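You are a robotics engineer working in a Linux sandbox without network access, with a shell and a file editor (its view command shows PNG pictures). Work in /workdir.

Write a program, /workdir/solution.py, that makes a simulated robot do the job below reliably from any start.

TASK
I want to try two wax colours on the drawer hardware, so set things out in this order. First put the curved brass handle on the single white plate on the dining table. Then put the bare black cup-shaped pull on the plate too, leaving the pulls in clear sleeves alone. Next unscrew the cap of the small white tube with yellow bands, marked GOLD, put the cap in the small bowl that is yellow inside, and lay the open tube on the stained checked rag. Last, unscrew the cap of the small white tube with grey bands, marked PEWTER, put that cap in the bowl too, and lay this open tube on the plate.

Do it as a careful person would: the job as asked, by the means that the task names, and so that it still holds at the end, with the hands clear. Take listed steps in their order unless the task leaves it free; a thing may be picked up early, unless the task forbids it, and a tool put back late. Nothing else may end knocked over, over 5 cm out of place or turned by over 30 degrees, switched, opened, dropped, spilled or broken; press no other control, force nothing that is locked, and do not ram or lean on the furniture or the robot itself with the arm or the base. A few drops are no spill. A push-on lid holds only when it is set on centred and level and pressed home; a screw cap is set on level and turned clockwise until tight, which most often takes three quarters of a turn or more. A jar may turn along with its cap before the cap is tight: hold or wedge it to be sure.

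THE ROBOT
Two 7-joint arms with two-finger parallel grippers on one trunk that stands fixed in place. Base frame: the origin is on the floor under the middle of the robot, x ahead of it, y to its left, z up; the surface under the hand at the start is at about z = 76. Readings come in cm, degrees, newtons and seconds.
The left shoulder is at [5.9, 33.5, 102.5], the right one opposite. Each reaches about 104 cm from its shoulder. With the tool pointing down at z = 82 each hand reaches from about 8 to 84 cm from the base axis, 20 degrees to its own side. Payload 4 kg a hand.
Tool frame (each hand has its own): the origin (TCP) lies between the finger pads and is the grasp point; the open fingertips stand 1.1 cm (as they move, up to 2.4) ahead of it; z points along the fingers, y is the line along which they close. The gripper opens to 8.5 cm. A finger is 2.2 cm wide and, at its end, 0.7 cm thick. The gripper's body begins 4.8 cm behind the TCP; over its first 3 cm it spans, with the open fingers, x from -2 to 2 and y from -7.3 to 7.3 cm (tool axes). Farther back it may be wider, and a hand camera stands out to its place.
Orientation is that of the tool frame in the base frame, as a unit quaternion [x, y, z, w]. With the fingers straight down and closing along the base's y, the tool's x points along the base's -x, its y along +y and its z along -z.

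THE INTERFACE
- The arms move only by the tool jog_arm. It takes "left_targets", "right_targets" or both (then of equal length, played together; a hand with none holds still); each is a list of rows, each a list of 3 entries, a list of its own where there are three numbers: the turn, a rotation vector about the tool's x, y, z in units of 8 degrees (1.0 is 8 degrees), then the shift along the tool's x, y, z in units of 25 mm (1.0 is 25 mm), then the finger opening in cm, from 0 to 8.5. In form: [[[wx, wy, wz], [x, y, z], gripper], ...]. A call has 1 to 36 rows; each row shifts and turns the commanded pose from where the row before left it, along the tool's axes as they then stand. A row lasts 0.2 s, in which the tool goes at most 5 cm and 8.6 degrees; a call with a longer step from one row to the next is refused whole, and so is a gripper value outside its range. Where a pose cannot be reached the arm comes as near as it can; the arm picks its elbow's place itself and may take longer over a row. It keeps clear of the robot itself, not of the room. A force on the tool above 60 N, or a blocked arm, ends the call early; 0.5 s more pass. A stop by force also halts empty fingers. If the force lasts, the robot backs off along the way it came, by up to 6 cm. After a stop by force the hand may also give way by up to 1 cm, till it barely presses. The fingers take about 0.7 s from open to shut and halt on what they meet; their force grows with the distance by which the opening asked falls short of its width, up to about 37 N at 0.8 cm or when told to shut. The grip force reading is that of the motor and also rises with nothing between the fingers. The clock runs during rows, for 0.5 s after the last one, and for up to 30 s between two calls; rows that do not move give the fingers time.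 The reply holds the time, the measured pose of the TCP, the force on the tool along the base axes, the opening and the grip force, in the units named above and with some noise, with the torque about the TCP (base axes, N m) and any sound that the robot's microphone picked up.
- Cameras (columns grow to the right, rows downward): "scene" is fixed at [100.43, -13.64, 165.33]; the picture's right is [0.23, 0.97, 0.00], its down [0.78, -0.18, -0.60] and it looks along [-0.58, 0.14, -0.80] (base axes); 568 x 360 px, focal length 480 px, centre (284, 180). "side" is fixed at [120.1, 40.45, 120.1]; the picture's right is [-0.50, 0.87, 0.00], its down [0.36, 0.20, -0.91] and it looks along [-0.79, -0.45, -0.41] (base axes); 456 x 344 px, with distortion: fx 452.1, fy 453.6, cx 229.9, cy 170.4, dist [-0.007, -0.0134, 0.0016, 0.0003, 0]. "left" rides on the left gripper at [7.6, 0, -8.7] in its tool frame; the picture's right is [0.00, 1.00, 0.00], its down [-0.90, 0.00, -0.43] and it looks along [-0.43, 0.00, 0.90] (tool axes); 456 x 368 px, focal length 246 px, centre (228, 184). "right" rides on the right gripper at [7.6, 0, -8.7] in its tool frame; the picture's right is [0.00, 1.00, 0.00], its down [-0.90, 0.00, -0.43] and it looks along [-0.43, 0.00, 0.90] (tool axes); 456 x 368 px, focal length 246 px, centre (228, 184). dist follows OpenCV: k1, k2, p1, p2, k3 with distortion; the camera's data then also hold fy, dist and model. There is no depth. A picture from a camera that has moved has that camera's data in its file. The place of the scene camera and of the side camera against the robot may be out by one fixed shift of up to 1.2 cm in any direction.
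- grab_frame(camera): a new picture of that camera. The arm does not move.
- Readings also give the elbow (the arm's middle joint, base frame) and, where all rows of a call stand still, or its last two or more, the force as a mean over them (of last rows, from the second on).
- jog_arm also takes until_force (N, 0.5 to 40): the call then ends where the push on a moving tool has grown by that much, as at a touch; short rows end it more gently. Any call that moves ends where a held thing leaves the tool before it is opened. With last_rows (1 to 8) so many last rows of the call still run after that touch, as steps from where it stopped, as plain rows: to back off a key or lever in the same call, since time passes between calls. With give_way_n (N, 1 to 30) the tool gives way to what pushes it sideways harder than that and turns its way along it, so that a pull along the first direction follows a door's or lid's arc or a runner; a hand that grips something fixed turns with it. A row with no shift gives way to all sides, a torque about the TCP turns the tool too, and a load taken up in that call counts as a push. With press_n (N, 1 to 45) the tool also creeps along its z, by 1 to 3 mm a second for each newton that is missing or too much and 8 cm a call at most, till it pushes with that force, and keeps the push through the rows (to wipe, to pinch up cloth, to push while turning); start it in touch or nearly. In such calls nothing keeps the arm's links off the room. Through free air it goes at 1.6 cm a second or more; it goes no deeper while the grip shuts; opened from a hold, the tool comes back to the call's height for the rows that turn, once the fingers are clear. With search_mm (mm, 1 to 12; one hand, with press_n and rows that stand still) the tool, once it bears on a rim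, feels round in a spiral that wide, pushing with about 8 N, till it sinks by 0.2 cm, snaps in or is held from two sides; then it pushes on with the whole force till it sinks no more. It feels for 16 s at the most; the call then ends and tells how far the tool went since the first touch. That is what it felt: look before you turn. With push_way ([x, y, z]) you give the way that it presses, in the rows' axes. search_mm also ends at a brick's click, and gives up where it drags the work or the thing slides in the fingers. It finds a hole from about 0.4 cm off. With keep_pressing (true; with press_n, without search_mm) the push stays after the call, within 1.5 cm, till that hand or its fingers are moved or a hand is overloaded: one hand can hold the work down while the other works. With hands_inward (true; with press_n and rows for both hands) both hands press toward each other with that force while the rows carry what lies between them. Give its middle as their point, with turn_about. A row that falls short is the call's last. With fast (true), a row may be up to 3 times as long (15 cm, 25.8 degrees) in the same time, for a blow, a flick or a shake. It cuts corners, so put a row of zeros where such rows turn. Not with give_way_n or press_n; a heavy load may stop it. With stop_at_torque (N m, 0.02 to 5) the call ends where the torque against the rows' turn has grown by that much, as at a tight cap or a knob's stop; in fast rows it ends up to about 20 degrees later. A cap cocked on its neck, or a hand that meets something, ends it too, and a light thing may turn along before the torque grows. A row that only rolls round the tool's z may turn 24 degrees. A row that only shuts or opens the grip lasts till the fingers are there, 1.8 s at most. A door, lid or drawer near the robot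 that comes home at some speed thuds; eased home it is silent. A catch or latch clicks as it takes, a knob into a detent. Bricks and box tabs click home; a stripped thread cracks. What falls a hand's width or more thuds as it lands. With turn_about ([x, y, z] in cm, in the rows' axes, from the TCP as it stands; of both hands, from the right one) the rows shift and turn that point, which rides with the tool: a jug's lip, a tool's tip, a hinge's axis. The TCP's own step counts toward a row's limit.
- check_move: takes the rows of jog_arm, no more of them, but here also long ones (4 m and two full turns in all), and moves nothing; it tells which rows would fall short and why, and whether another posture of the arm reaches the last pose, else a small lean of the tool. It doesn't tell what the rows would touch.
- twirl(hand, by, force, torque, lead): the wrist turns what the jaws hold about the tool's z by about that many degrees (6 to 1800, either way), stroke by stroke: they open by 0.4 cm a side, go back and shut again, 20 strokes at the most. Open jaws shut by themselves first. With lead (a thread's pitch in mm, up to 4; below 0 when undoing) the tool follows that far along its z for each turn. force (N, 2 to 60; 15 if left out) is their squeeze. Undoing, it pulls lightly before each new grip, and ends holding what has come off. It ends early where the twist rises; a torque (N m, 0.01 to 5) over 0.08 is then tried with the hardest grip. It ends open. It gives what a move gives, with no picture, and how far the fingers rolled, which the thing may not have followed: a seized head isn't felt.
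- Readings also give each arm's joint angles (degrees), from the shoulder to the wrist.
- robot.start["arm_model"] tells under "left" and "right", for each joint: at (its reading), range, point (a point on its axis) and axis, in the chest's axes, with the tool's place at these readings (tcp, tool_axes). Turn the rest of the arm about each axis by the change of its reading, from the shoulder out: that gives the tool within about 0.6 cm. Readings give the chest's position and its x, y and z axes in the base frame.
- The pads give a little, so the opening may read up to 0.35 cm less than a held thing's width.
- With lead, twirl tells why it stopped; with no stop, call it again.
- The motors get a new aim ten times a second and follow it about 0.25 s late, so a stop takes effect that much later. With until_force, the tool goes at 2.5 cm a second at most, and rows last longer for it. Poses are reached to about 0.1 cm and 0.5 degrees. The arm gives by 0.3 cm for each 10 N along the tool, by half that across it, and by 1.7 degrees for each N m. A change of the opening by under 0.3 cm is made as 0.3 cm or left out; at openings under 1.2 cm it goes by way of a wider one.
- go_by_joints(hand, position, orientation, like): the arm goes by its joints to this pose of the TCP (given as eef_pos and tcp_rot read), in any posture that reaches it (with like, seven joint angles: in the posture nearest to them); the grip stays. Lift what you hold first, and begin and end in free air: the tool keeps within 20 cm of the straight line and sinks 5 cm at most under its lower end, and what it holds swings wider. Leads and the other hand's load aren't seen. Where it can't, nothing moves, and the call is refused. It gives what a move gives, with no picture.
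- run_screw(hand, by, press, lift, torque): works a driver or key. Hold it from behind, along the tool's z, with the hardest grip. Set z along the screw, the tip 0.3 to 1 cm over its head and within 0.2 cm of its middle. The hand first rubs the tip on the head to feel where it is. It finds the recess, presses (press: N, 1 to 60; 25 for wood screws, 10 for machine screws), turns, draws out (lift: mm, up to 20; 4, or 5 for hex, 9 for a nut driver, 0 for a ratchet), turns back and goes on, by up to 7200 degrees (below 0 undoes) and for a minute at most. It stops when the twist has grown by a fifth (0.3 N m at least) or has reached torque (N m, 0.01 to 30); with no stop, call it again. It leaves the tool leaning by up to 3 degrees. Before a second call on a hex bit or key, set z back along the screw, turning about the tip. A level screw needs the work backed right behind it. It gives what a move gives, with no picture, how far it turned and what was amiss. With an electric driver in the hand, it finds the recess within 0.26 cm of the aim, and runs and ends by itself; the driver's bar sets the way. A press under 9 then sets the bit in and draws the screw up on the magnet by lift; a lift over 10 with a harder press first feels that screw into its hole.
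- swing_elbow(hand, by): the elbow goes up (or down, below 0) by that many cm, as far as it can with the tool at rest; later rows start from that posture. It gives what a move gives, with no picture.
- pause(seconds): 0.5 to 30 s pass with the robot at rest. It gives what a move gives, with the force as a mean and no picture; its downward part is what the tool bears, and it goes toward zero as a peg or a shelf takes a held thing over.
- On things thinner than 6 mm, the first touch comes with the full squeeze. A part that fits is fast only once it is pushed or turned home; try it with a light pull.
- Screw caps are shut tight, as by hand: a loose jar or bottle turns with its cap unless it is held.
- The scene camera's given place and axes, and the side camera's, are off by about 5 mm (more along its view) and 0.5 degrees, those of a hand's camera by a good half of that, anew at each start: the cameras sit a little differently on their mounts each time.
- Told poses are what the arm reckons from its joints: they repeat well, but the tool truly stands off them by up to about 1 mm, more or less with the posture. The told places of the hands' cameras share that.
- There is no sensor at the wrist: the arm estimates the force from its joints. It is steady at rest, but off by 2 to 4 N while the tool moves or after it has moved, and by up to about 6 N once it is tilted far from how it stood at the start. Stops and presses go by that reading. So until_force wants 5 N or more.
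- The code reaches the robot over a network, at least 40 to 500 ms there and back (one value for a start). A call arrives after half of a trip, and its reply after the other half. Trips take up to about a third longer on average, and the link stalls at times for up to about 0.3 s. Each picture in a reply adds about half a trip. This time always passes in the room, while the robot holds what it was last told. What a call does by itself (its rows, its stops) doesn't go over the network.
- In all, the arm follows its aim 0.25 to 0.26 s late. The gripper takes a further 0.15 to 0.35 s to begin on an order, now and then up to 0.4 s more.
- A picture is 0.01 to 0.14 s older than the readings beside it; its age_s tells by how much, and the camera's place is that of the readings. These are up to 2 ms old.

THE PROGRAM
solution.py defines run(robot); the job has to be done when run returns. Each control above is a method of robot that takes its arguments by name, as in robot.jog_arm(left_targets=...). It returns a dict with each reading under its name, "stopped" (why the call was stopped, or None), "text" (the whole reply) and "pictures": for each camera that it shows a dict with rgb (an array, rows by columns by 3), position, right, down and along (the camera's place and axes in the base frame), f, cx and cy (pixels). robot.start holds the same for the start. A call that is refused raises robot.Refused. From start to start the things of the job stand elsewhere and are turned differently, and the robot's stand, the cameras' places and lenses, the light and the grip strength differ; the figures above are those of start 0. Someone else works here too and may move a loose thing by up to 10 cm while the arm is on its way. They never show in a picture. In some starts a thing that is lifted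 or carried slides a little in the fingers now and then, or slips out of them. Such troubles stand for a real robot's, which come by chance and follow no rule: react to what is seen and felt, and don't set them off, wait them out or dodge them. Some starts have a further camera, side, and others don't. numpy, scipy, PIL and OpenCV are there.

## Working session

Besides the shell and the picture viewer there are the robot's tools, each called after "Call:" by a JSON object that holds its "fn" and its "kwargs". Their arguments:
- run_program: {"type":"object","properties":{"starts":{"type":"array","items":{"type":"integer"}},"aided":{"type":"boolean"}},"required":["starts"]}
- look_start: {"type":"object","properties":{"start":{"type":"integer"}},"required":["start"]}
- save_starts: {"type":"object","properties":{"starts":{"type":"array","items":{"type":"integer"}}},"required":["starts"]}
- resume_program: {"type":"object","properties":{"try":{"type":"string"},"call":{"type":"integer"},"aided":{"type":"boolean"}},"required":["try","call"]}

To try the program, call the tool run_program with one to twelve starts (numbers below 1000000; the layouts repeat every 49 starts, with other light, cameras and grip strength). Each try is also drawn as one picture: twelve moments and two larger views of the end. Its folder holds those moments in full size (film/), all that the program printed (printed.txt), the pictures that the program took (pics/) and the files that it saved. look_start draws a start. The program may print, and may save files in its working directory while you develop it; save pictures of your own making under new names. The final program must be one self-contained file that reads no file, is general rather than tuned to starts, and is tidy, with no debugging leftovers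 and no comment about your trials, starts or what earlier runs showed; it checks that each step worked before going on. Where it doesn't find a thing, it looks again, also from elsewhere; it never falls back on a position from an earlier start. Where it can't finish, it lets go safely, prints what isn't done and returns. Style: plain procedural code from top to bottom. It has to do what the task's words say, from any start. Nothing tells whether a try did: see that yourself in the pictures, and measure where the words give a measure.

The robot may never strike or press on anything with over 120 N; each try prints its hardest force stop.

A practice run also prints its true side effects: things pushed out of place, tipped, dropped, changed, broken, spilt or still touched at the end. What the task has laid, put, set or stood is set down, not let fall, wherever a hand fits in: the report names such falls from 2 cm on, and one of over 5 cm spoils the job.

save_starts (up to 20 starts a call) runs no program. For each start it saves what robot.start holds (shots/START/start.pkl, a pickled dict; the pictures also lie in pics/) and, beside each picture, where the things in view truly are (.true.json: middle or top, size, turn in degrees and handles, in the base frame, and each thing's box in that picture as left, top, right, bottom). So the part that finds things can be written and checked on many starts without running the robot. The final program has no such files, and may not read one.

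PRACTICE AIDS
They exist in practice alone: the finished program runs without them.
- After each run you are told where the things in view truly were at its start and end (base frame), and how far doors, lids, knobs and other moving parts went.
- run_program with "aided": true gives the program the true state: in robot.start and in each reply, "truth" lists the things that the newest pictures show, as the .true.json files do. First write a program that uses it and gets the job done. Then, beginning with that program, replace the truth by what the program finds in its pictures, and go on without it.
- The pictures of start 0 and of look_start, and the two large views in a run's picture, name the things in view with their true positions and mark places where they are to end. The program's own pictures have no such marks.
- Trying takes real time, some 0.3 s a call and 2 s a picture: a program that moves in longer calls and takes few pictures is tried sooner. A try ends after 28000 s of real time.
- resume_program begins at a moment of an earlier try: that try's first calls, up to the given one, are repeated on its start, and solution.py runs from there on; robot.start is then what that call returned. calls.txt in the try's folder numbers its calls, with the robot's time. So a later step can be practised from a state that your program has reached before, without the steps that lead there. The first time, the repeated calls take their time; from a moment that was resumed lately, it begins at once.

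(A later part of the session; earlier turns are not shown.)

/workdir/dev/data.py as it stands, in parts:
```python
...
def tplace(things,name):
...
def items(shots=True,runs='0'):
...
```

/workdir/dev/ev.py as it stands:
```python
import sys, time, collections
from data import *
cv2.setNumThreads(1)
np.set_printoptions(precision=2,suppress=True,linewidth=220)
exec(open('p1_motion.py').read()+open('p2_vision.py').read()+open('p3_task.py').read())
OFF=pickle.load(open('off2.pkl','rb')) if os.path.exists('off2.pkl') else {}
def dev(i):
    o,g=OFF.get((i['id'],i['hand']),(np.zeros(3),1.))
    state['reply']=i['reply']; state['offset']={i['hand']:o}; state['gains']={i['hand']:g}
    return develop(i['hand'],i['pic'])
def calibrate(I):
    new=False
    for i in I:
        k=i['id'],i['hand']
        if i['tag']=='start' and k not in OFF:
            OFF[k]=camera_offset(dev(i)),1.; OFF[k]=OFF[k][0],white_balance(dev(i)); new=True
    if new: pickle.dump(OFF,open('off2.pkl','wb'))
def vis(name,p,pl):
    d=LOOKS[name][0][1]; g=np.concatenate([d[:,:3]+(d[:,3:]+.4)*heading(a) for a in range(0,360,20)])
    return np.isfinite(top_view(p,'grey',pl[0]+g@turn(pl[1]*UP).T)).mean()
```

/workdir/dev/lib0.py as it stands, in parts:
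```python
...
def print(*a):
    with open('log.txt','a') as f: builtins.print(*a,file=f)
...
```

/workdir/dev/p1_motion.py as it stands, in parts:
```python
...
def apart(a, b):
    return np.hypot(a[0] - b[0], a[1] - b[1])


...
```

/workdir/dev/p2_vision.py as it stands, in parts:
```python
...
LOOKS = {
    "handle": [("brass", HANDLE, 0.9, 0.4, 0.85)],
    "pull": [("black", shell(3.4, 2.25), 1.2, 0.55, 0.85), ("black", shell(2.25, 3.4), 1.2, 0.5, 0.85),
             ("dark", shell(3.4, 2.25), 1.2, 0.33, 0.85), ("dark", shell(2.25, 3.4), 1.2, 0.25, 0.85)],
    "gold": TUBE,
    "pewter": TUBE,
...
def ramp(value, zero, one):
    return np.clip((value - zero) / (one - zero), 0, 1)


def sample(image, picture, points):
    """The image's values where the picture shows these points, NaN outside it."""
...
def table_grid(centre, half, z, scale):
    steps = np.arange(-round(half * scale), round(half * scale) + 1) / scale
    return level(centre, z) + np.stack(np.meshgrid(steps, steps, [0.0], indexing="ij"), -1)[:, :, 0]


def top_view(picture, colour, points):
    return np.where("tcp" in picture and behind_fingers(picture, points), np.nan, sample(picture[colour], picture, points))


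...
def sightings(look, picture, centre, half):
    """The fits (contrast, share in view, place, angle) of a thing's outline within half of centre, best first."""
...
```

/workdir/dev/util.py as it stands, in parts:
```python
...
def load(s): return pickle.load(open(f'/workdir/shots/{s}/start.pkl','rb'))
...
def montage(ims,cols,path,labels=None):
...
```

Call:
{"fn": "run_program", "kwargs": {"starts": [209,59,75], "aided": true}}

```text
start 209: the program ran to its end; ended at 430 s after 218 calls; force stops 0; side effects: none; picture: runs/027_start209/film.png
truly, at the start (base frame, cm): curved brass handle middle [57.1, 7.2, 76.5], turned -158.0 degrees; tea plate middle [34.8, 2.4, 77.0], turned -99.0 degrees; cup pull middle [76.3, -7.2, 77.1], turned 158.0 degrees; gold wax tube middle [46.6, -13.6, 76.7], turned 110.0 degrees; small bowl middle [35.2, -47.7, 78.3], turned 70.0 degrees; checked rag middle [42.9, 23.0, 76.3], its own corners [[37.8, 31.7, 76.8], [35.5, 21.0, 76.3], [52.8, 15.3, 76.1], [53.7, 19.9, 76.6]], 100% lying open; pewter wax tube middle [45.3, -24.0, 76.7], turned 120.0 degrees; wrapped cup pull middle [62.2, -25.4, 77.2], turned 100.0 degrees; tube cap middle [48.5, -22.1, 77.2], turned 120.0 degrees; pull sleeve middle [61.9, -24.3, 77.0], its own corners [[65.4, -16.6, 76.8], [56.2, -17.8, 76.4], [59.2, -32.1, 77.0], [67.3, -30.7, 77.0]], 92% lying open; empty sleeve middle [56.0, -42.8, 76.1], its own corners [[52.7, -51.2, 76.2], [61.9, -49.5, 76.3], [59.2, -34.8, 76.1], [50.2, -36.4, 76.3]], 100% lying open; tube cap middle [50.1, -12.3, 77.2], turned 110.0 degrees; pull sleeve middle [73.2, -40.0, 77.0], its own corners [[65.3, -37.2, 76.8], [67.3, -46.4, 76.4], [81.3, -42.1, 77.0], [79.2, -34.2, 77.1]],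 92% lying open; wrapped cup pull middle [74.3, -39.7, 77.2], turned -165.0 degrees; pull sleeve middle [62.7, -6.8, 77.0], its own corners [[55.8, -11.7, 76.9], [64.4, -15.3, 76.4], [69.0, -1.4, 77.0], [61.2, 1.4, 77.0]], 93% lying open; wrapped cup pull middle [63.0, -5.7, 77.2], turned -110.0 degrees
truly, at the end (base frame, cm): curved brass handle middle [39.2, 2.3, 78.0], turned -91.0 degrees; tea plate middle [34.8, 2.4, 77.0], turned -99.0 degrees; cup pull middle [31.7, 2.0, 77.6], turned 98.0 degrees; gold wax tube middle [41.9, 22.0, 76.9], turned -123.0 degrees; small bowl middle [35.2, -47.7, 78.3], turned 70.0 degrees; checked rag middle [42.9, 23.0, 76.3], its own corners [[37.8, 31.6, 76.9], [35.5, 21.0, 76.3], [52.8, 15.3, 76.1], [53.7, 19.9, 76.7]], 100% lying open; pewter wax tube middle [36.9, 2.8, 77.2], turned 2.0 degrees; tube cap middle [36.2, -47.5, 77.4], turned 168.0 degrees; tube cap middle [34.0, -48.5, 77.4], turned -147.0 degrees; empty sleeve middle [56.0, -42.8, 76.1], its own corners [[52.7, -51.2, 76.2], [61.9, -49.5, 76.3], [59.2, -34.8, 76.1], [50.2, -36.4, 76.3]], 100% lying open; wrapped cup pull middle [62.2, -25.4, 77.2], turned 100.0 degrees; pull sleeve middle [61.9, -24.3, 77.0], its own corners [[65.4, -16.6, 76.8], [56.2, -17.8, 76.4], [59.2, -32.1, 77.0], [67.3, -30.7, 77.0]], 92% lying open; pull sleeve middle [73.2, -40.0, 77.0], its own corners [[65.3, -37.2, 76.8], [67.3, -46.4, 76.4], [81.3, -42.1, 77.0], [79.2, -34.2, 77.1]], 92% lying open; wrapped cup pull middle [74.3, -39.7, 77.2], turned -165.0 degrees; pull sleeve middle [62.7, -6.8, 77.0], its own corners [[55.8, -11.7, 76.9], [64.4, -15.3, 76.4], [69.0, -1.4, 77.0], [61.2, 1.4, 77.0]], 93% lying open; wrapped cup pull middle [63.0, -5.7, 77.2], turned -110.0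 degrees

start 59: the program ran to its end; ended at 421 s after 204 calls; force stops 0; side effects: none; picture: runs/027_start59/film.png
truly, at the start (base frame, cm): curved brass handle middle [63.5, 31.7, 76.5], turned 31.0 degrees; tea plate middle [43.3, 8.5, 77.0], turned -84.0 degrees; cup pull middle [72.2, 21.1, 77.1], turned -171.0 degrees; gold wax tube middle [46.6, -8.6, 76.7], turned 110.0 degrees; small bowl middle [30.3, -20.4, 78.3], turned 22.0 degrees; checked rag middle [42.9, 28.0, 76.3], its own corners [[37.8, 36.7, 76.8], [35.5, 26.0, 76.3], [52.7, 20.3, 76.1], [53.7, 24.9, 76.6]], 100% lying open; pewter wax tube middle [45.3, -19.0, 76.7], turned 120.0 degrees; tube cap middle [50.1, -7.3, 77.2], turned 110.0 degrees; tube cap middle [48.6, -17.1, 77.2], turned 120.0 degrees; pull sleeve middle [62.7, -1.8, 77.0], its own corners [[55.8, -6.7, 76.9], [64.4, -10.2, 76.4], [69.0, 3.6, 77.0], [61.2, 6.5, 77.0]], 93% lying open; wrapped cup pull middle [63.0, -0.7, 77.2], turned -110.0 degrees; pull sleeve middle [62.0, -19.3, 77.0], its own corners [[65.4, -11.6, 76.8], [56.2, -12.8, 76.4], [59.2, -27.1, 77.0], [67.3, -25.7, 77.0]], 92% lying open; wrapped cup pull middle [62.2, -20.4, 77.2], turned 100.0 degrees
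truly, at the end (base frame, cm): curved brass handle middle [46.5, 8.4, 77.6], turned -100.0 degrees; tea plate middle [43.7, 8.5, 77.0], turned -83.0 degrees; cup pull middle [43.8, 8.4, 77.6], turned 65.0 degrees; gold wax tube middle [41.3, 27.0, 76.9], turned -119.0 degrees; small bowl middle [30.3, -20.4, 78.3], turned 22.0 degrees; checked rag middle [42.9, 28.0, 76.3], its own corners [[37.8, 36.7, 76.9], [35.4, 26.0, 76.4], [52.7, 20.3, 76.1], [53.7, 24.9, 76.7]], 100% lying open; pewter wax tube middle [42.5, 9.8, 78.3], turned 17.0 degrees; empty sleeve middle [56.0, -37.8, 76.1], its own corners [[52.7, -46.1, 76.2], [61.9, -44.5, 76.3], [59.2, -29.8, 76.1], [50.2, -31.4, 76.3]], 100% lying open; tube cap middle [30.4, -21.4, 77.4], turned -94.0 degrees; tube cap middle [30.3, -19.1, 77.5], turned -1.0 degrees; wrapped cup pull middle [62.2, -20.4, 77.2], turned 100.0 degrees; pull sleeve middle [62.0, -19.3, 77.0], its own corners [[65.4, -11.6, 76.8], [56.2, -12.8, 76.4], [59.2, -27.1, 77.0], [67.3, -25.7, 77.0]], 92% lying open; pull sleeve middle [73.3, -35.0, 77.0], its own corners [[65.3, -32.2, 76.8], [67.3, -41.3, 76.4], [81.3, -37.1, 77.0], [79.2, -29.1, 77.1]], 92% lying open; wrapped cup pull middle [74.4, -34.6, 77.2], turned -165.0 degrees; machine screw middle [69.8, -56.4, 76.3], turned 8.0 degrees; machine screw middle [70.9, -57.8, 76.3], turned 22.0 degrees

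start 75: the program ran to its end; ended at 475 s after 247 calls; force stops 0; side effects: none; picture: runs/027_start75/film.png
truly, at the start (base frame, cm): curved brass handle middle [74.1, -7.7, 76.5], turned -83.0 degrees; tea plate middle [31.1, -3.7, 77.0], turned 166.0 degrees; cup pull middle [56.8, 18.9, 77.1], turned 107.0 degrees; gold wax tube middle [46.6, -18.6, 76.7], turned 110.0 degrees; small bowl middle [29.9, -41.0, 78.3], turned 137.0 degrees; checked rag middle [42.9, 18.0, 76.3], its own corners [[37.8, 26.7, 76.8], [35.5, 16.0, 76.3], [52.7, 10.3, 76.1], [53.7, 14.9, 76.6]], 100% lying open; pewter wax tube middle [45.3, -29.0, 76.7], turned 120.0 degrees; tube cap middle [50.1, -17.3, 77.2], turned 110.0 degrees; tube cap middle [48.5, -27.1, 77.2], turned 120.0 degrees; pull sleeve middle [62.6, -11.8, 77.0], its own corners [[55.8, -16.7, 76.9], [64.4, -20.3, 76.4], [69.0, -6.4, 77.0], [61.2, -3.6, 77.0]], 93% lying open; wrapped cup pull middle [63.0, -10.7, 77.2], turned -110.0 degrees; pull sleeve middle [61.9, -29.3, 77.0], its own corners [[65.4, -21.6, 76.8], [56.2, -22.8, 76.4], [59.2, -37.1, 77.0], [67.3, -35.7, 77.0]], 92% lying open; wrapped cup pull middle [62.2, -30.4, 77.2], turned 100.0 degrees; empty sleeve middle [56.0, -47.8, 76.1], its own corners [[52.7, -56.2, 76.2], [61.9, -54.5, 76.3], [59.2, -39.8, 76.1], [50.2, -41.4, 76.3]], 100% lying open
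truly, at the end (base frame, cm): curved brass handle middle [36.6, -4.1, 78.2], turned -102.0 degrees; tea plate middle [31.1, -3.7, 77.0], turned 166.0 degrees; cup pull middle [28.0, -3.8, 77.6], turned 91.0 degrees; gold wax tube middle [42.3, 16.8, 76.9], turned -127.0 degrees; small bowl middle [29.9, -41.0, 78.3], turned 137.0 degrees; checked rag middle [42.9, 18.0, 76.3], its own corners [[37.8, 26.6, 76.9], [35.5, 16.0, 76.3], [52.8, 10.3, 76.1], [53.7, 14.9, 76.7]], 100% lying open; pewter wax tube middle [48.3, -9.2, 76.7], turned -98.0 degrees; tube cap middle [31.0, -40.2, 77.4], turned 121.0 degrees; tube cap middle [29.1, -42.0, 77.4], turned -135.0 degrees; empty sleeve middle [56.0, -47.8, 76.1], its own corners [[52.7, -56.2, 76.2], [61.9, -54.5, 76.3], [59.2, -39.8, 76.1], [50.2, -41.4, 76.3]], 100% lying open; pull sleeve middle [61.9, -29.3, 77.0], its own corners [[65.4, -21.6, 76.8], [56.2, -22.8, 76.4], [59.2, -37.1, 77.0], [67.3, -35.7, 77.0]], 92% lying open; wrapped cup pull middle [62.2, -30.4, 77.2], turned 100.0 degrees; pull sleeve middle [62.6, -11.8, 77.0], its own corners [[55.8, -16.7, 76.9], [64.4, -20.3, 76.4], [69.0, -6.4, 77.0], [61.2, -3.6, 77.0]], 93% lying open; pull sleeve middle [73.2, -45.0, 77.0], its own corners [[65.3, -42.2, 76.8], [67.3, -51.4, 76.4], [81.3, -47.1, 77.0], [79.2, -39.2, 77.1]], 92% lying open; wrapped cup pull middle [63.0, -10.7, 77.2], turned -110.0 degrees; wrapped cup pull middle [74.3, -44.7, 77.2], turned -165.0 degrees
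Stopped: could not get over the plate. Not done: open PEWTER tube on the plate.
```

```bash
cd /workdir/runs; awk '/pickup-handle/{f=1} f' 027_start59/log.txt | awk '/pickup-gold/{exit} 1' | grep -v -E "SIGHT|BANDS|PIC" | sed 's/  */ /g; s/ q \[.*\] e [0-9]*//; s/array//' | cut -c1-110 | head -42; grep -E "^(SIGHTINGS pale|SEE plate)" 027_start75/log.txt | tail -7 | cut -c1-100; cd ../dev; ls ../runs/027_start75 | grep carryto-plate | tr '\n' ' '; python3 - <<'E'
from util import *
fs=sorted(glob.glob('/workdir/runs/027_start59/*putonplate*'))+sorted(glob.glob('/workdir/runs/027_start59/*laytube-pewter*'))+sorted(glob.glob('/workdir/runs/027_start75/*carryto-plate*'))[-1:]
montage([pickle.load(open(f,'rb'))['pic']['rgb'] for f in fs],4,'/workdir/view/a.png')
E
```

```text
SEE handle (([62.69, 32.88]), 120) true ([63.5, 31.7, 76.5], 31.0, 0)
 10.8 l 4 [62.74 32.94 81.99] 30 [ 0. -0.] g 3.0 3.0 0.0 F [-0.8, 1.7, -0.2] 
 13.2 l 8 [62.7 32.88 78.44] 30 [0. 0.] g 3.0 3.0 0.1 F [-0.4, 0.2, 1.3] 
 15.2 l 3 [62.68 32.89 78.47] 30 [0. 0.] g 0.0 0.96 37.2 F [-0.1, 0.4, 1.2] 
 16.9 l 5 [62.68 32.91 85.01] 30 [-0. -0.] g 0.0 0.96 36.8 F [0.3, 1.4, -1.5] 
 19.8 r 10 [ 42.04 -36.07 101.95] -49 [-0. 0.] g 8.5 8.52 0.1 F [1.8, 2.9, -1.3] 
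 25.9 l 26 [41.67 4.94 86.87] -115 [0. 0.] g 0.0 0.96 36.9 F [0.4, 1.3, -1.0] 
SEE plate (([43.59, 8.28]), 0) true ([43.3, 8.5, 77.0], -84.0, 0)
 27.8 l 4 [49.67 8.36 84.49] -90 [-0. -0.] g 0.0 0.96 36.6 F [1.0, -0.5, -0.5] 
 29.5 l 5 [49.67 8.23 82.51] -90 [-0. 0.] g 0.0 0.96 37.3 F [1.0, 0.4, -0.6] 
 32.6 l 11 [49.72 8.24 80.09] -90 [ 0. -0.] g 0.0 0.96 37.3 F [-0.3, 1.3, 1.4] STOP stopped in row 11 (left ha
 33.6 l 1 [49.7 8.25 80.17] -90 [ 0. -0.] g 0.0 0.96 36.6 F [0.0, 1.7, 0.2] 
 35.4 l 3 [49.69 8.25 80.16] -90 [ 0. -0.] g 2.16 2.12 0.2 F [1.0, 1.5, 0.2] 
 36.9 l 4 [49.68 8.23 83.17] -90 [ 0. -0.] g 2.16 2.12 0.0 F [0.9, 0.0, -1.7] 
 37.9 l 1 [49.65 8.25 84.47] -90 [ 0. -0.] g 2.16 2.12 0.1 F [-0.4, -0.5, -2.7] 
SET_DOWN left True
 39.5 l 4 [42.22 5.39 93.01] -115 [ 0. -0.] g 8.5 8.52 0.0 F [-0.5, 0.1, -1.6] 
SEE plate (([44.19, 8.38]), 0) true ([43.9, 8.4, 77.0], -84.0, 0)
AREA brass 11.8
SEE pull (([72.49, 21.18]), 278) true ([72.2, 21.1, 77.1], -171.0, 0)
 44.2 l 10 [72.47 21.15 85.32] -172 [-0. 0.] g 8.5 8.52 0.0 F [-0.7, -0.4, 0.5] 
SEE pull (([72.49, 21.08]), 278) true ([72.2, 21.1, 77.1], -171.0, 0)
 46.4 l 4 [72.53 21.04 82.06] -172 [-0. 0.] g 5.6 5.64 0.0 F [1.6, -0.1, -0.1] 
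 48.7 l 8 [72.46 21.1 78.41] -172 [ 0. -0.] g 5.6 5.64 0.0 F [-0.2, 1.2, 0.6] 
 51.8 l 3 [72.52 21.19 78.47] -172 [ 0. -0.] g 0.0 1.12 36.5 F [1.3, -2.2, 1.7] 
 53.5 l 5 [72.47 21.09 84.92] -172 [-0. 0.] g 0.0 1.12 36.7 F [0.5, 0.4, -2.3] 
 56.0 l 9 [42.36 12.23 86.99] 115 [ 0. -0.] g 0.0 1.12 36.1 F [1.6, -0.6, -1.3] 
SEE plate (([43.99, 8.38]), 0) true ([43.9, 8.4, 77.0], -84.0, 0)
 58.6 l 7 [40.23 8.34 84.45] 90 [-25. 0.] g 0.0 1.12 36.9 F [1.0, 0.5, 1.4] 
 60.5 l 6 [40.21 8.3 81.58] 90 [-25. -0.] g 0.0 1.12 37.3 F [0.6, -0.3, 1.1] 
 63.5 l 10 [40.2 8.3 79.09] 90 [-25. -0.] g 0.0 1.12 36.4 F [1.0, 0.8, 1.9] STOP stopped in row 10 (left hand)
 64.5 l 1 [40.2 8.29 79.2 ] 90 [-25. -0.] g 0.0 1.12 36.8 F [2.1, -0.1, 0.6] 
 66.8 l 8 [41.69 8.36 79.62] 90 [-25. -0.] g 4.42 4.45 0.1 F [0.9, 1.1, 0.9] 
 68.2 l 3 [41.67 8.35 79.62] 90 [-25. -0.] g 4.42 4.45 0.1 F [0.9, 1.1, 0.2] 
 69.6 l 3 [42.92 8.33 82.36] 90 [-25. -0.] g 4.42 4.45 0.0 F [-0.1, 0.7, -0.2] 
 70.8 l 2 [42.92 8.28 84.52] 90 [-25. -0.] g 4.42 4.45 0.0 F [1.4, 0.1, 0.1] 
SET_DOWN left True
 73.0 l 7 [45.39 11.29 92.99] 65 [0. 0.] g 8.5 8.52 0.0 F [-1.4, 0.2, -1.6] 
SEE plate (([43.99, 8.28]), 0) true ([43.9, 8.4, 77.0], -84.0, 0)
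AREA dark 33.2
SEE bowl None true ([30.3, -20.4, 78.3], 22.0, 0)
SEE bowl (([ 30.22, -20.45]), 0) true ([30.3, -20.4, 78.3], 22.0, 0)
SIGHTINGS pale 0.37/0.55@29.4,-1.8,0
SEE plate (array([29.4, -1.8]), 0) true ([31.1, -3.7, 77.0], 166.0, 0)
SIGHTINGS pale 0.35/0.59@31.1,-3.8,0
SEE plate None true ([31.1, -3.7, 77.0], 166.0, 0)
SIGHTINGS pale 0.57/1.00@29.5,-2.5,0
SIGHTINGS pale 0.70/1.00@30.9,-3.7,0
SEE plate (array([30.9, -3.7]), 0) true ([31.1, -3.7, 77.0], 166.0, 0)
p12_carryto-plate_right.pkl p15_carryto-plate_left.pkl p44_carryto-plate_left.pkl p47_carryto-plate_left.pkl p50_carryto-plate_left.pkl p51_carryto-plate_left.pkl 
```

View /workdir/view/a.png

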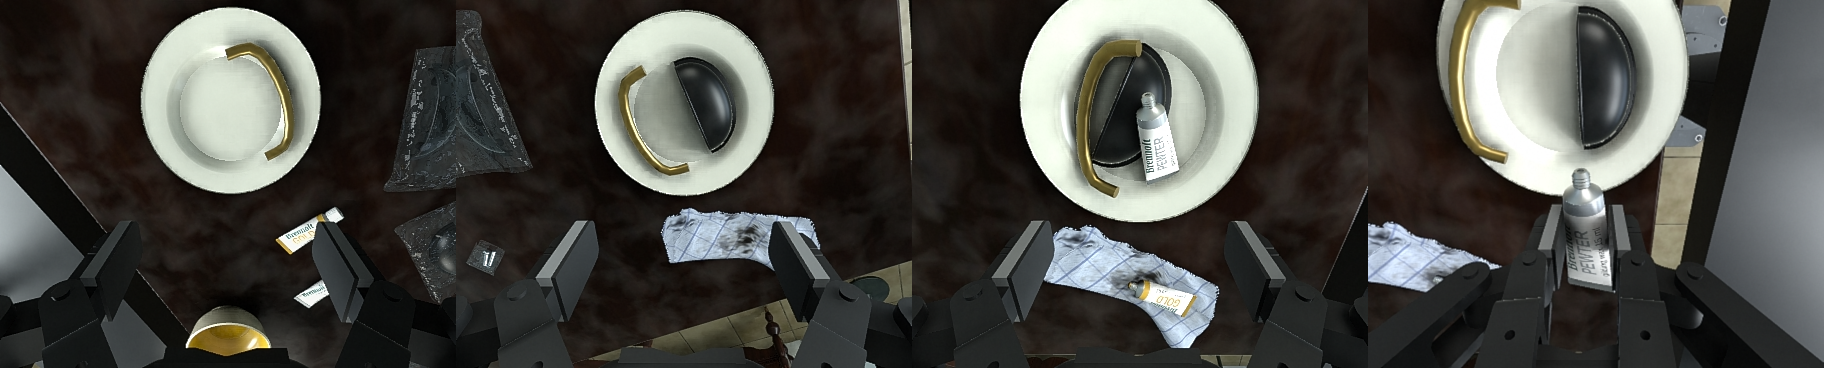

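```bash
cd /workdir/runs; tail -24 027_start59/log.txt | sed 's/  */ /g; s/ q \[.*\] e [0-9]*//; s/array//' | cut -c1-120; grep -h "CLEAR_SPOT china" 0{19,23,27}*/log.txt | cut -c17- | tr '\n' ' '; cd ../dev; cat > v5.py <<'E'
from ev import *
I=items(False); calibrate(I)
ims=[];m=[]
for i in I:
    if i['tag']=='carryto-plate' and 1.4<i['reply'][i['hand']+'_finger_gap']<3 and (i['id']!='027_start75' or i['n']=='p51') and i['id']>'023_start5':
        p=dev(i); ims.append(p['rgb']); m.append(np.uint8(255*np.dstack([p['pale'],np.clip(p['china'],0,1),p['black']])))
montage([cv2.resize(x,(304,245)) for x in ims+m],len(ims),'/workdir/view/a.png')
E
python3 v5.py
```

```text
 392.9 l 4 [53.97 -7.9 81.99] 56 [0. 0.] g 4.2 4.2 0.0 F [0.2, -0.2, -0.6] 
 395.3 l 8 [53.95 -8. 78.49] 56 [0. 0.] g 4.2 4.2 0.0 F [1.0, 1.4, -1.0] 
 397.1 l 3 [53.94 -8. 78.5 ] 56 [0. 0.] g 3.0 3.0 0.1 F [1.0, 1.4, -1.1] 
 399.0 l 3 [53.94 -8. 78.5 ] 56 [0. 0.] g 2.28 2.31 0.1 F [1.0, 1.4, -1.1] 
 400.6 l 3 [53.94 -8.01 78.5 ] 56 [0. 0.] g 3.0 3.0 0.0 F [1.0, 1.4, -1.2] 
 402.3 l 3 [53.94 -8. 78.5 ] 56 [0. 0.] g 2.11 2.31 4.1 F [0.9, 1.4, -1.0] 
 404.1 l 5 [53.91 -7.89 85.01] 56 [-0. -0.] g 2.11 2.31 4.1 F [-1.4, 0.3, -2.3] 
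 406.2 l 7 [43.98 12.6 86.98] 90 [ 0. -0.] g 2.11 2.31 4.4 F [-0.4, -0.1, -0.5] 
PIC 36 carryto-plate left
SIGHTINGS pale 0.78/0.54@43.9,8.1,0
SEE plate (([43.89, 8.08]), 0) true ([43.7, 8.5, 77.0], -83.0, 0)
CLEAR_SPOT china [0. 0. 0.]
 407.8 l 2 [44.04 7.49 84.44] 90 [-0. 7.] g 2.11 2.31 4.1 F [-0.1, 0.2, -1.5] 
 409.5 l 5 [43.85 7.57 82.01] 90 [0. 7.] g 2.11 2.31 4.4 F [0.1, -0.2, 0.2] 
 411.2 l 10 [43.86 7.55 81.25] 90 [0. 7.] g 2.11 2.31 4.3 F [-1.4, 1.2, -0.8] STOP stopped in row 5 (left hand): the for
 412.2 l 1 [43.86 7.54 81.34] 90 [0. 7.] g 2.11 2.31 4.6 F [-1.6, 0.4, -1.1] 
 414.0 l 3 [43.87 7.54 81.35] 90 [0. 7.] g 3.51 3.52 0.7 F [-1.7, 0.4, -0.7] 
 415.5 l 3 [43.86 7.19 84.37] 90 [0. 7.] g 3.51 3.52 0.2 F [0.0, 0.8, -1.8] 
SET_DOWN left True
 417.1 l 2 [43.8 12.3 86.94] 90 [-0. -0.] g 8.5 8.52 0.1 F [-0.7, -0.8, -0.8] 
PIC 37 laytube-pewter left
CHANGED_AREA 22.3
 420.0 l 9 [ 42.13 36.06 102.01] 134 [ 0. -0.] g 8.5 8.52 0.1 F [-0.4, -0.6, -1.4] 
 421.1 r 2 [ 42.03 -36. 102.03] -44 [-0. -0.] g 8.5 8.52 0.1 F [0.4, -0.6, 1.0] 
 [2. 0. 0.]  [2.2 0.  0. ]  [ 2.  -0.2  0. ]  [ 2.2 -0.6  0. ]  [2.2 0.  0. ]  [1.2 0.6 0. ]  [ 2.2 -1.   0. ]  [2.2 0.  0. ]  [0. 0. 0.] 
```

View /workdir/view/a.png

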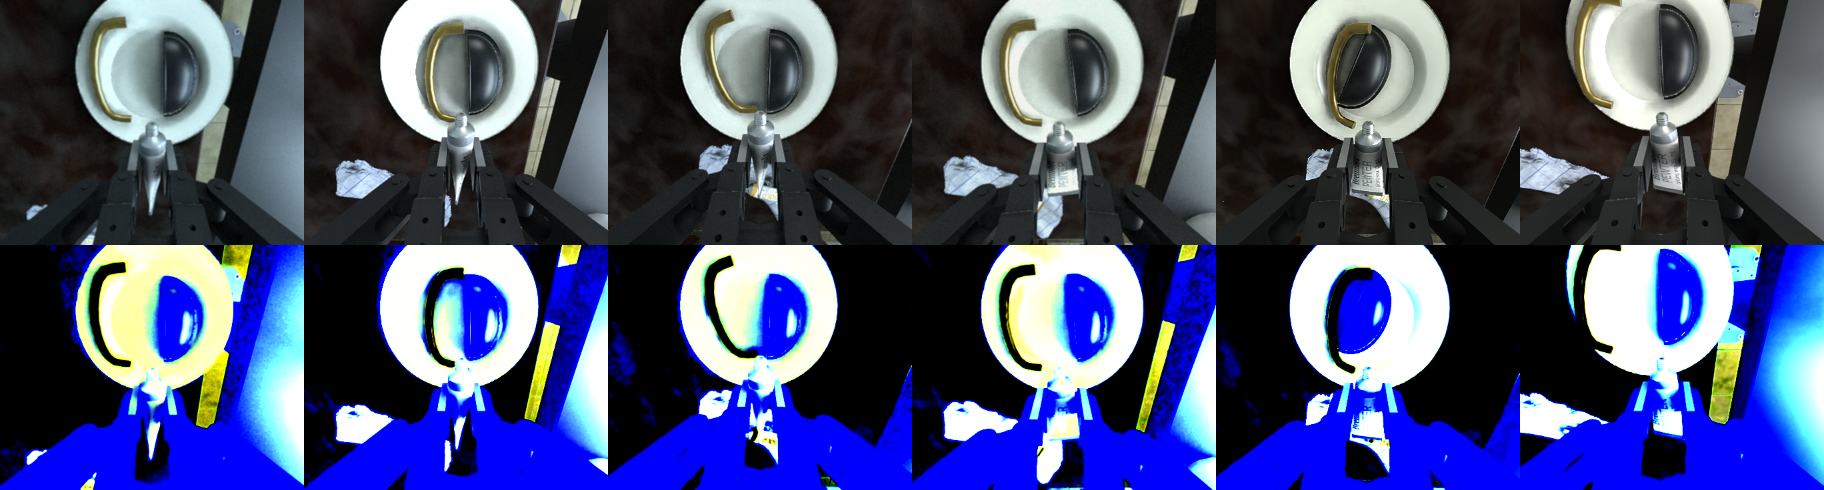

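```bash
cd /workdir/runs; grep -h -B1 "^SEE cap" 027*/log.txt | grep -v "^--" | sed 's/array//; s/  */ /g' | cut -c1-75 | paste - - | head -16; cd ../dev; cat > ev12.py <<'E'
from ev import *
from multiprocessing import Pool
I=items(); calibrate(I)
I=[i for i in I if tplace(i['things'],'plate') and ('plate' in i['tag'] or i['tag'] in('start','laytube-pewter'))]
V=[('pale',1.3),('pale',.7),('lin',1.3),('lin',.7),('lin2',1.3),('lin2',.7),('lin2',.45)]
def one(k):
    i=I[k]; p=dev(i); pl=tplace(i['things'],'plate')
    if vis('plate',p,pl)<.5: return None
    b=max(np.percentile(p['grey'],99.7),160)
    p['lin']=ramp(p['grey']/b,.35,.85); p['lin2']=p['white']*ramp(p['yellowness'],2.2,1.4)
    out=[]
    for c,band in V:
        S=[s for s in sightings((c,LOOKS['plate'][0][1],band),p,pl[0],12) if s[1]>.4]
        out.append((S[0][0],apart(S[0][2],pl[0])) if S else (0,99))
    return k,out
R=[r for r in Pool(2).map(one,range(len(I)),4) if r]; A=np.array([r[1] for r in R]); print(len(R))
for j,v in enumerate(V): print(v,'contrast',np.sort(A[:,j,0])[:5],np.median(A[:,j,0]).round(2),'err',np.sort(A[:,j,1])[-6:],np.median(A[:,j,1]).round(2),[I[R[x][0]]['id']+I[R[x][0]].get('n','') for x in np.argsort(A[:,j,0])[:2]])
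E
export OMP_NUM_THREADS=1 OPENBLAS_NUM_THREADS=1; python3 ev12.py
```

```text
AREA white 2.8	SEE cap (([ 32.4, -15.5]), 0) true ([32.5, -15.6, 76.7], -47.0, 180)
AREA white 2.9	SEE cap (([ 32.4, -15.6]), 0) true ([32.5, -15.6, 76.7], -47.0, 180) ([34.0
AREA white 2.3	SEE cap (([35.7, -8. ]), 0) true ([35.8, -8.0, 76.8], 88.0, 90) ([30.4, -21
AREA white 2.8	SEE cap (([35.6, -8.1]), 0) true ([35.8, -8.0, 76.8], 88.0, 90) ([30.4, -21
AREA white 2.7	SEE cap (([ 43.1, -12.5]), 0) true ([43.2, -12.5, 76.7], -103.0, 180)
AREA white 2.6	SEE cap (([ 43.2, -12.5]), 0) true ([43.2, -12.5, 76.7], -103.0, 180) ([29.
281
('pale', 1.3) contrast [0.33 0.35 0.36 0.37 0.42] 0.87 err [0.54 0.58 0.61 2.4  2.55 2.55] 0.22 ['027_start75p47', '027_start75p51']
('pale', 0.7) contrast [0.19 0.21 0.22 0.24 0.31] 0.81 err [0.58 0.58 0.61 2.33 2.4  2.4 ] 0.22 ['027_start75p47', '019_start37p19']
('lin', 1.3) contrast [0.   0.   0.29 0.3  0.31] 0.82 err [ 0.58  0.58  0.61  0.67 99.   99.  ] 0.22 ['027_start75p50', '027_start75p47']
('lin', 0.7) contrast [0.   0.   0.   0.17 0.22] 0.74 err [ 0.57  0.61  0.67 99.   99.   99.  ] 0.22 ['027_start75p50', '027_start75p47']
('lin2', 1.3) contrast [0.27 0.3  0.34 0.39 0.42] 0.88 err [0.54 0.54 0.58 0.61 2.4  2.55] 0.22 ['027_start75p47', '027_start75p50']
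('lin2', 0.7) contrast [0.2  0.24 0.27 0.29 0.32] 0.82 err [0.54 0.54 0.58 0.58 0.61 2.4 ] 0.22 ['027_start75p50', '027_start75p47']
('lin2', 0.45) contrast [0. 0. 0. 0. 0.] 0.74 err [99. 99. 99. 99. 99. 99.] 0.22 ['027_start75p50', '027_start75p51']
```

```bash
cd /workdir/dev; cat > v6.py <<'E'
from ev import *
I=items(False,'027'); ims=[]; last=None
for i in I:
    if i['id']=='027_start59':
        pl=tplace(i['things'],'pull')
        if pl and (last is None or apart(pl[0],last)>.3): print(i['n'],i['tag'],i['reply']['clock'],pl); last=pl[0]
        elif pl: print(i['n'],i['reply']['clock'],end='; ')
    if i['id']=='027_start75' and i['n'] in('p44','p47','p50','p51'):
        p=dev(i); pl=tplace(i['things'],'plate')[0]; g=table_grid(pl,13,77.9,12)
        v=np.nan_to_num(top_view(p,'pale',g),nan=.5); im=np.uint8(np.dstack([v*255,v*255,np.nan_to_num(sample(p['grey'],p,g))])); im=np.ascontiguousarray(im)
        cv2.circle(im,(156,156),102,(255,0,0),1); ims.append(im)
montage(ims,4,'/workdir/view/a.png')
E
python3 v6.py
```

```text
p05 start 0.0 (array([72.2, 21.1, 76. ]), -81.0)
p06 0.0; p07 8.2; p08 25.9; p09 39.5; p10 44.2; p11 carryto-plate 56.0 (array([42.4, 12.5, 76. ]), 203.0)
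p12 putonplate-pull 73.0 (array([40.9,  8.4, 76. ]), 179.0)
p13 82.7; p14 96.2; p15 166.9; p16 180.8; p17 194.1; p19 197.5; p20 204.3; p21 carryto-rag 225.7 (array([43.8,  8.4, 76. ]), 155.0)
p22 238.7; p23 244.6; p24 257.6; p25 327.3; p26 344.2; p28 347.3; p29 350.1; p30 361.2; p31 375.0; p33 378.5; p34 382.1; p35 390.4; p36 406.2; p37 417.1; 
```

View /workdir/view/a.png

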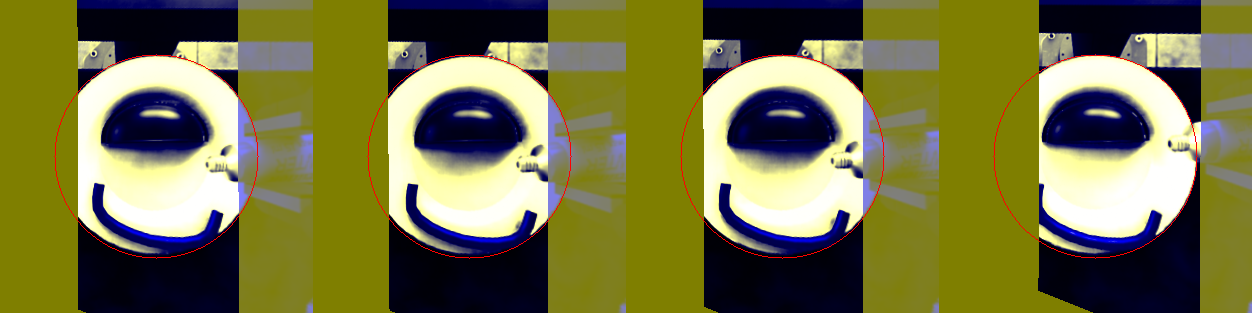

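```bash
cd /workdir/runs; awk '/PIC 20/{f=1} /PIC 21/{exit} f' 027_start59/log.txt | grep -v -E "SIGHT|BANDS|PIC" | sed 's/  */ /g; s/ q \[.*\] e [0-9]*//; s/array//' | cut -c1-130; cd ../dev; sed -i "s/^V=.*/V=[('pale',1.3),('lin',1.3),('lin2',1.3),('lin3',1.3)]/; s/    p\['lin'\]=.*/    p['lin']=np.maximum(p['pale'],p['brass']); p['lin2']=cv2.morphologyEx(p['pale'],cv2.MORPH_CLOSE,np.ones((19,19))); p['lin3']=np.maximum(ramp(p['grey']\/b,.3,.5),p['brass'])/" ev12.py; export OMP_NUM_THREADS=1 OPENBLAS_NUM_THREADS=1; python3 ev12.py
```

```text
SEE gold (([51.5, 0.5]), 238) true ([51.6, 0.7, 76.7], 149.0, 85)
 207.2 l 4 [51.12 -0.13 82.16] 58 [-0. -0.] g 4.2 4.24 0.2 F [0.5, -0.6, -0.4] 
 209.6 l 8 [51.1 -0.27 78.58] 58 [ 0. -0.] g 4.2 4.28 0.1 F [1.0, -2.0, 2.4] 
 211.3 l 3 [51.06 -0.25 78.6 ] 58 [ 0. -0.] g 3.0 2.96 0.1 F [0.9, -1.1, 1.8] 
 213.1 l 3 [51.01 -0.16 78.42] 58 [ 0. -0.] g 2.28 2.24 0.1 F [0.1, -0.1, -1.0] 
 214.8 l 3 [51.02 -0.18 78.43] 58 [ 0. -0.] g 3.0 3.04 0.0 F [0.7, -0.8, -0.6] 
 216.4 l 3 [51.02 -0.18 78.42] 58 [ 0. -0.] g 2.04 2.16 2.2 F [0.3, -0.1, -0.8] 
 217.9 l 3 [51.02 -0.18 78.43] 58 [ 0. -0.] g 3.0 3.0 0.0 F [0.4, -0.1, -0.8] 
 220.4 l 3 [51.03 -0.18 78.44] 58 [ 0. -0.] g 1.96 2.12 4.4 F [0.3, -0.2, -0.7] 
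 222.3 l 5 [51.08 -0.29 85.04] 58 [ 0. -0.] g 1.96 2.12 3.4 F [-0.8, -0.3, -1.7] 
 225.7 l 12 [40.41 28.26 87.13] 150 [-0. 1.] g 1.96 2.12 3.0 F [0.3, -1.6, -0.3] 
281
('pale', 1.3) contrast [0.33 0.35 0.36 0.37 0.42] 0.87 err [0.54 0.58 0.61 2.4  2.55 2.55] 0.22 ['027_start75p47', '027_start75p51']
('lin', 1.3) contrast [0.43 0.44 0.44 0.44 0.45] 0.87 err [0.51 0.54 0.54 0.58 0.58 0.61] 0.22 ['023_start15p37', '019_start37p19']
('lin2', 1.3) contrast [0.31 0.32 0.32 0.32 0.35] 0.82 err [0.58 0.58 0.61 2.33 2.4  2.4 ] 0.22 ['027_start75p44', '016_start30p03']
('lin3', 1.3) contrast [0.37 0.37 0.38 0.38 0.39] 0.88 err [0.51 0.51 0.54 0.58 0.58 0.61] 0.22 ['023_start51p32', '019_start37p19']
```

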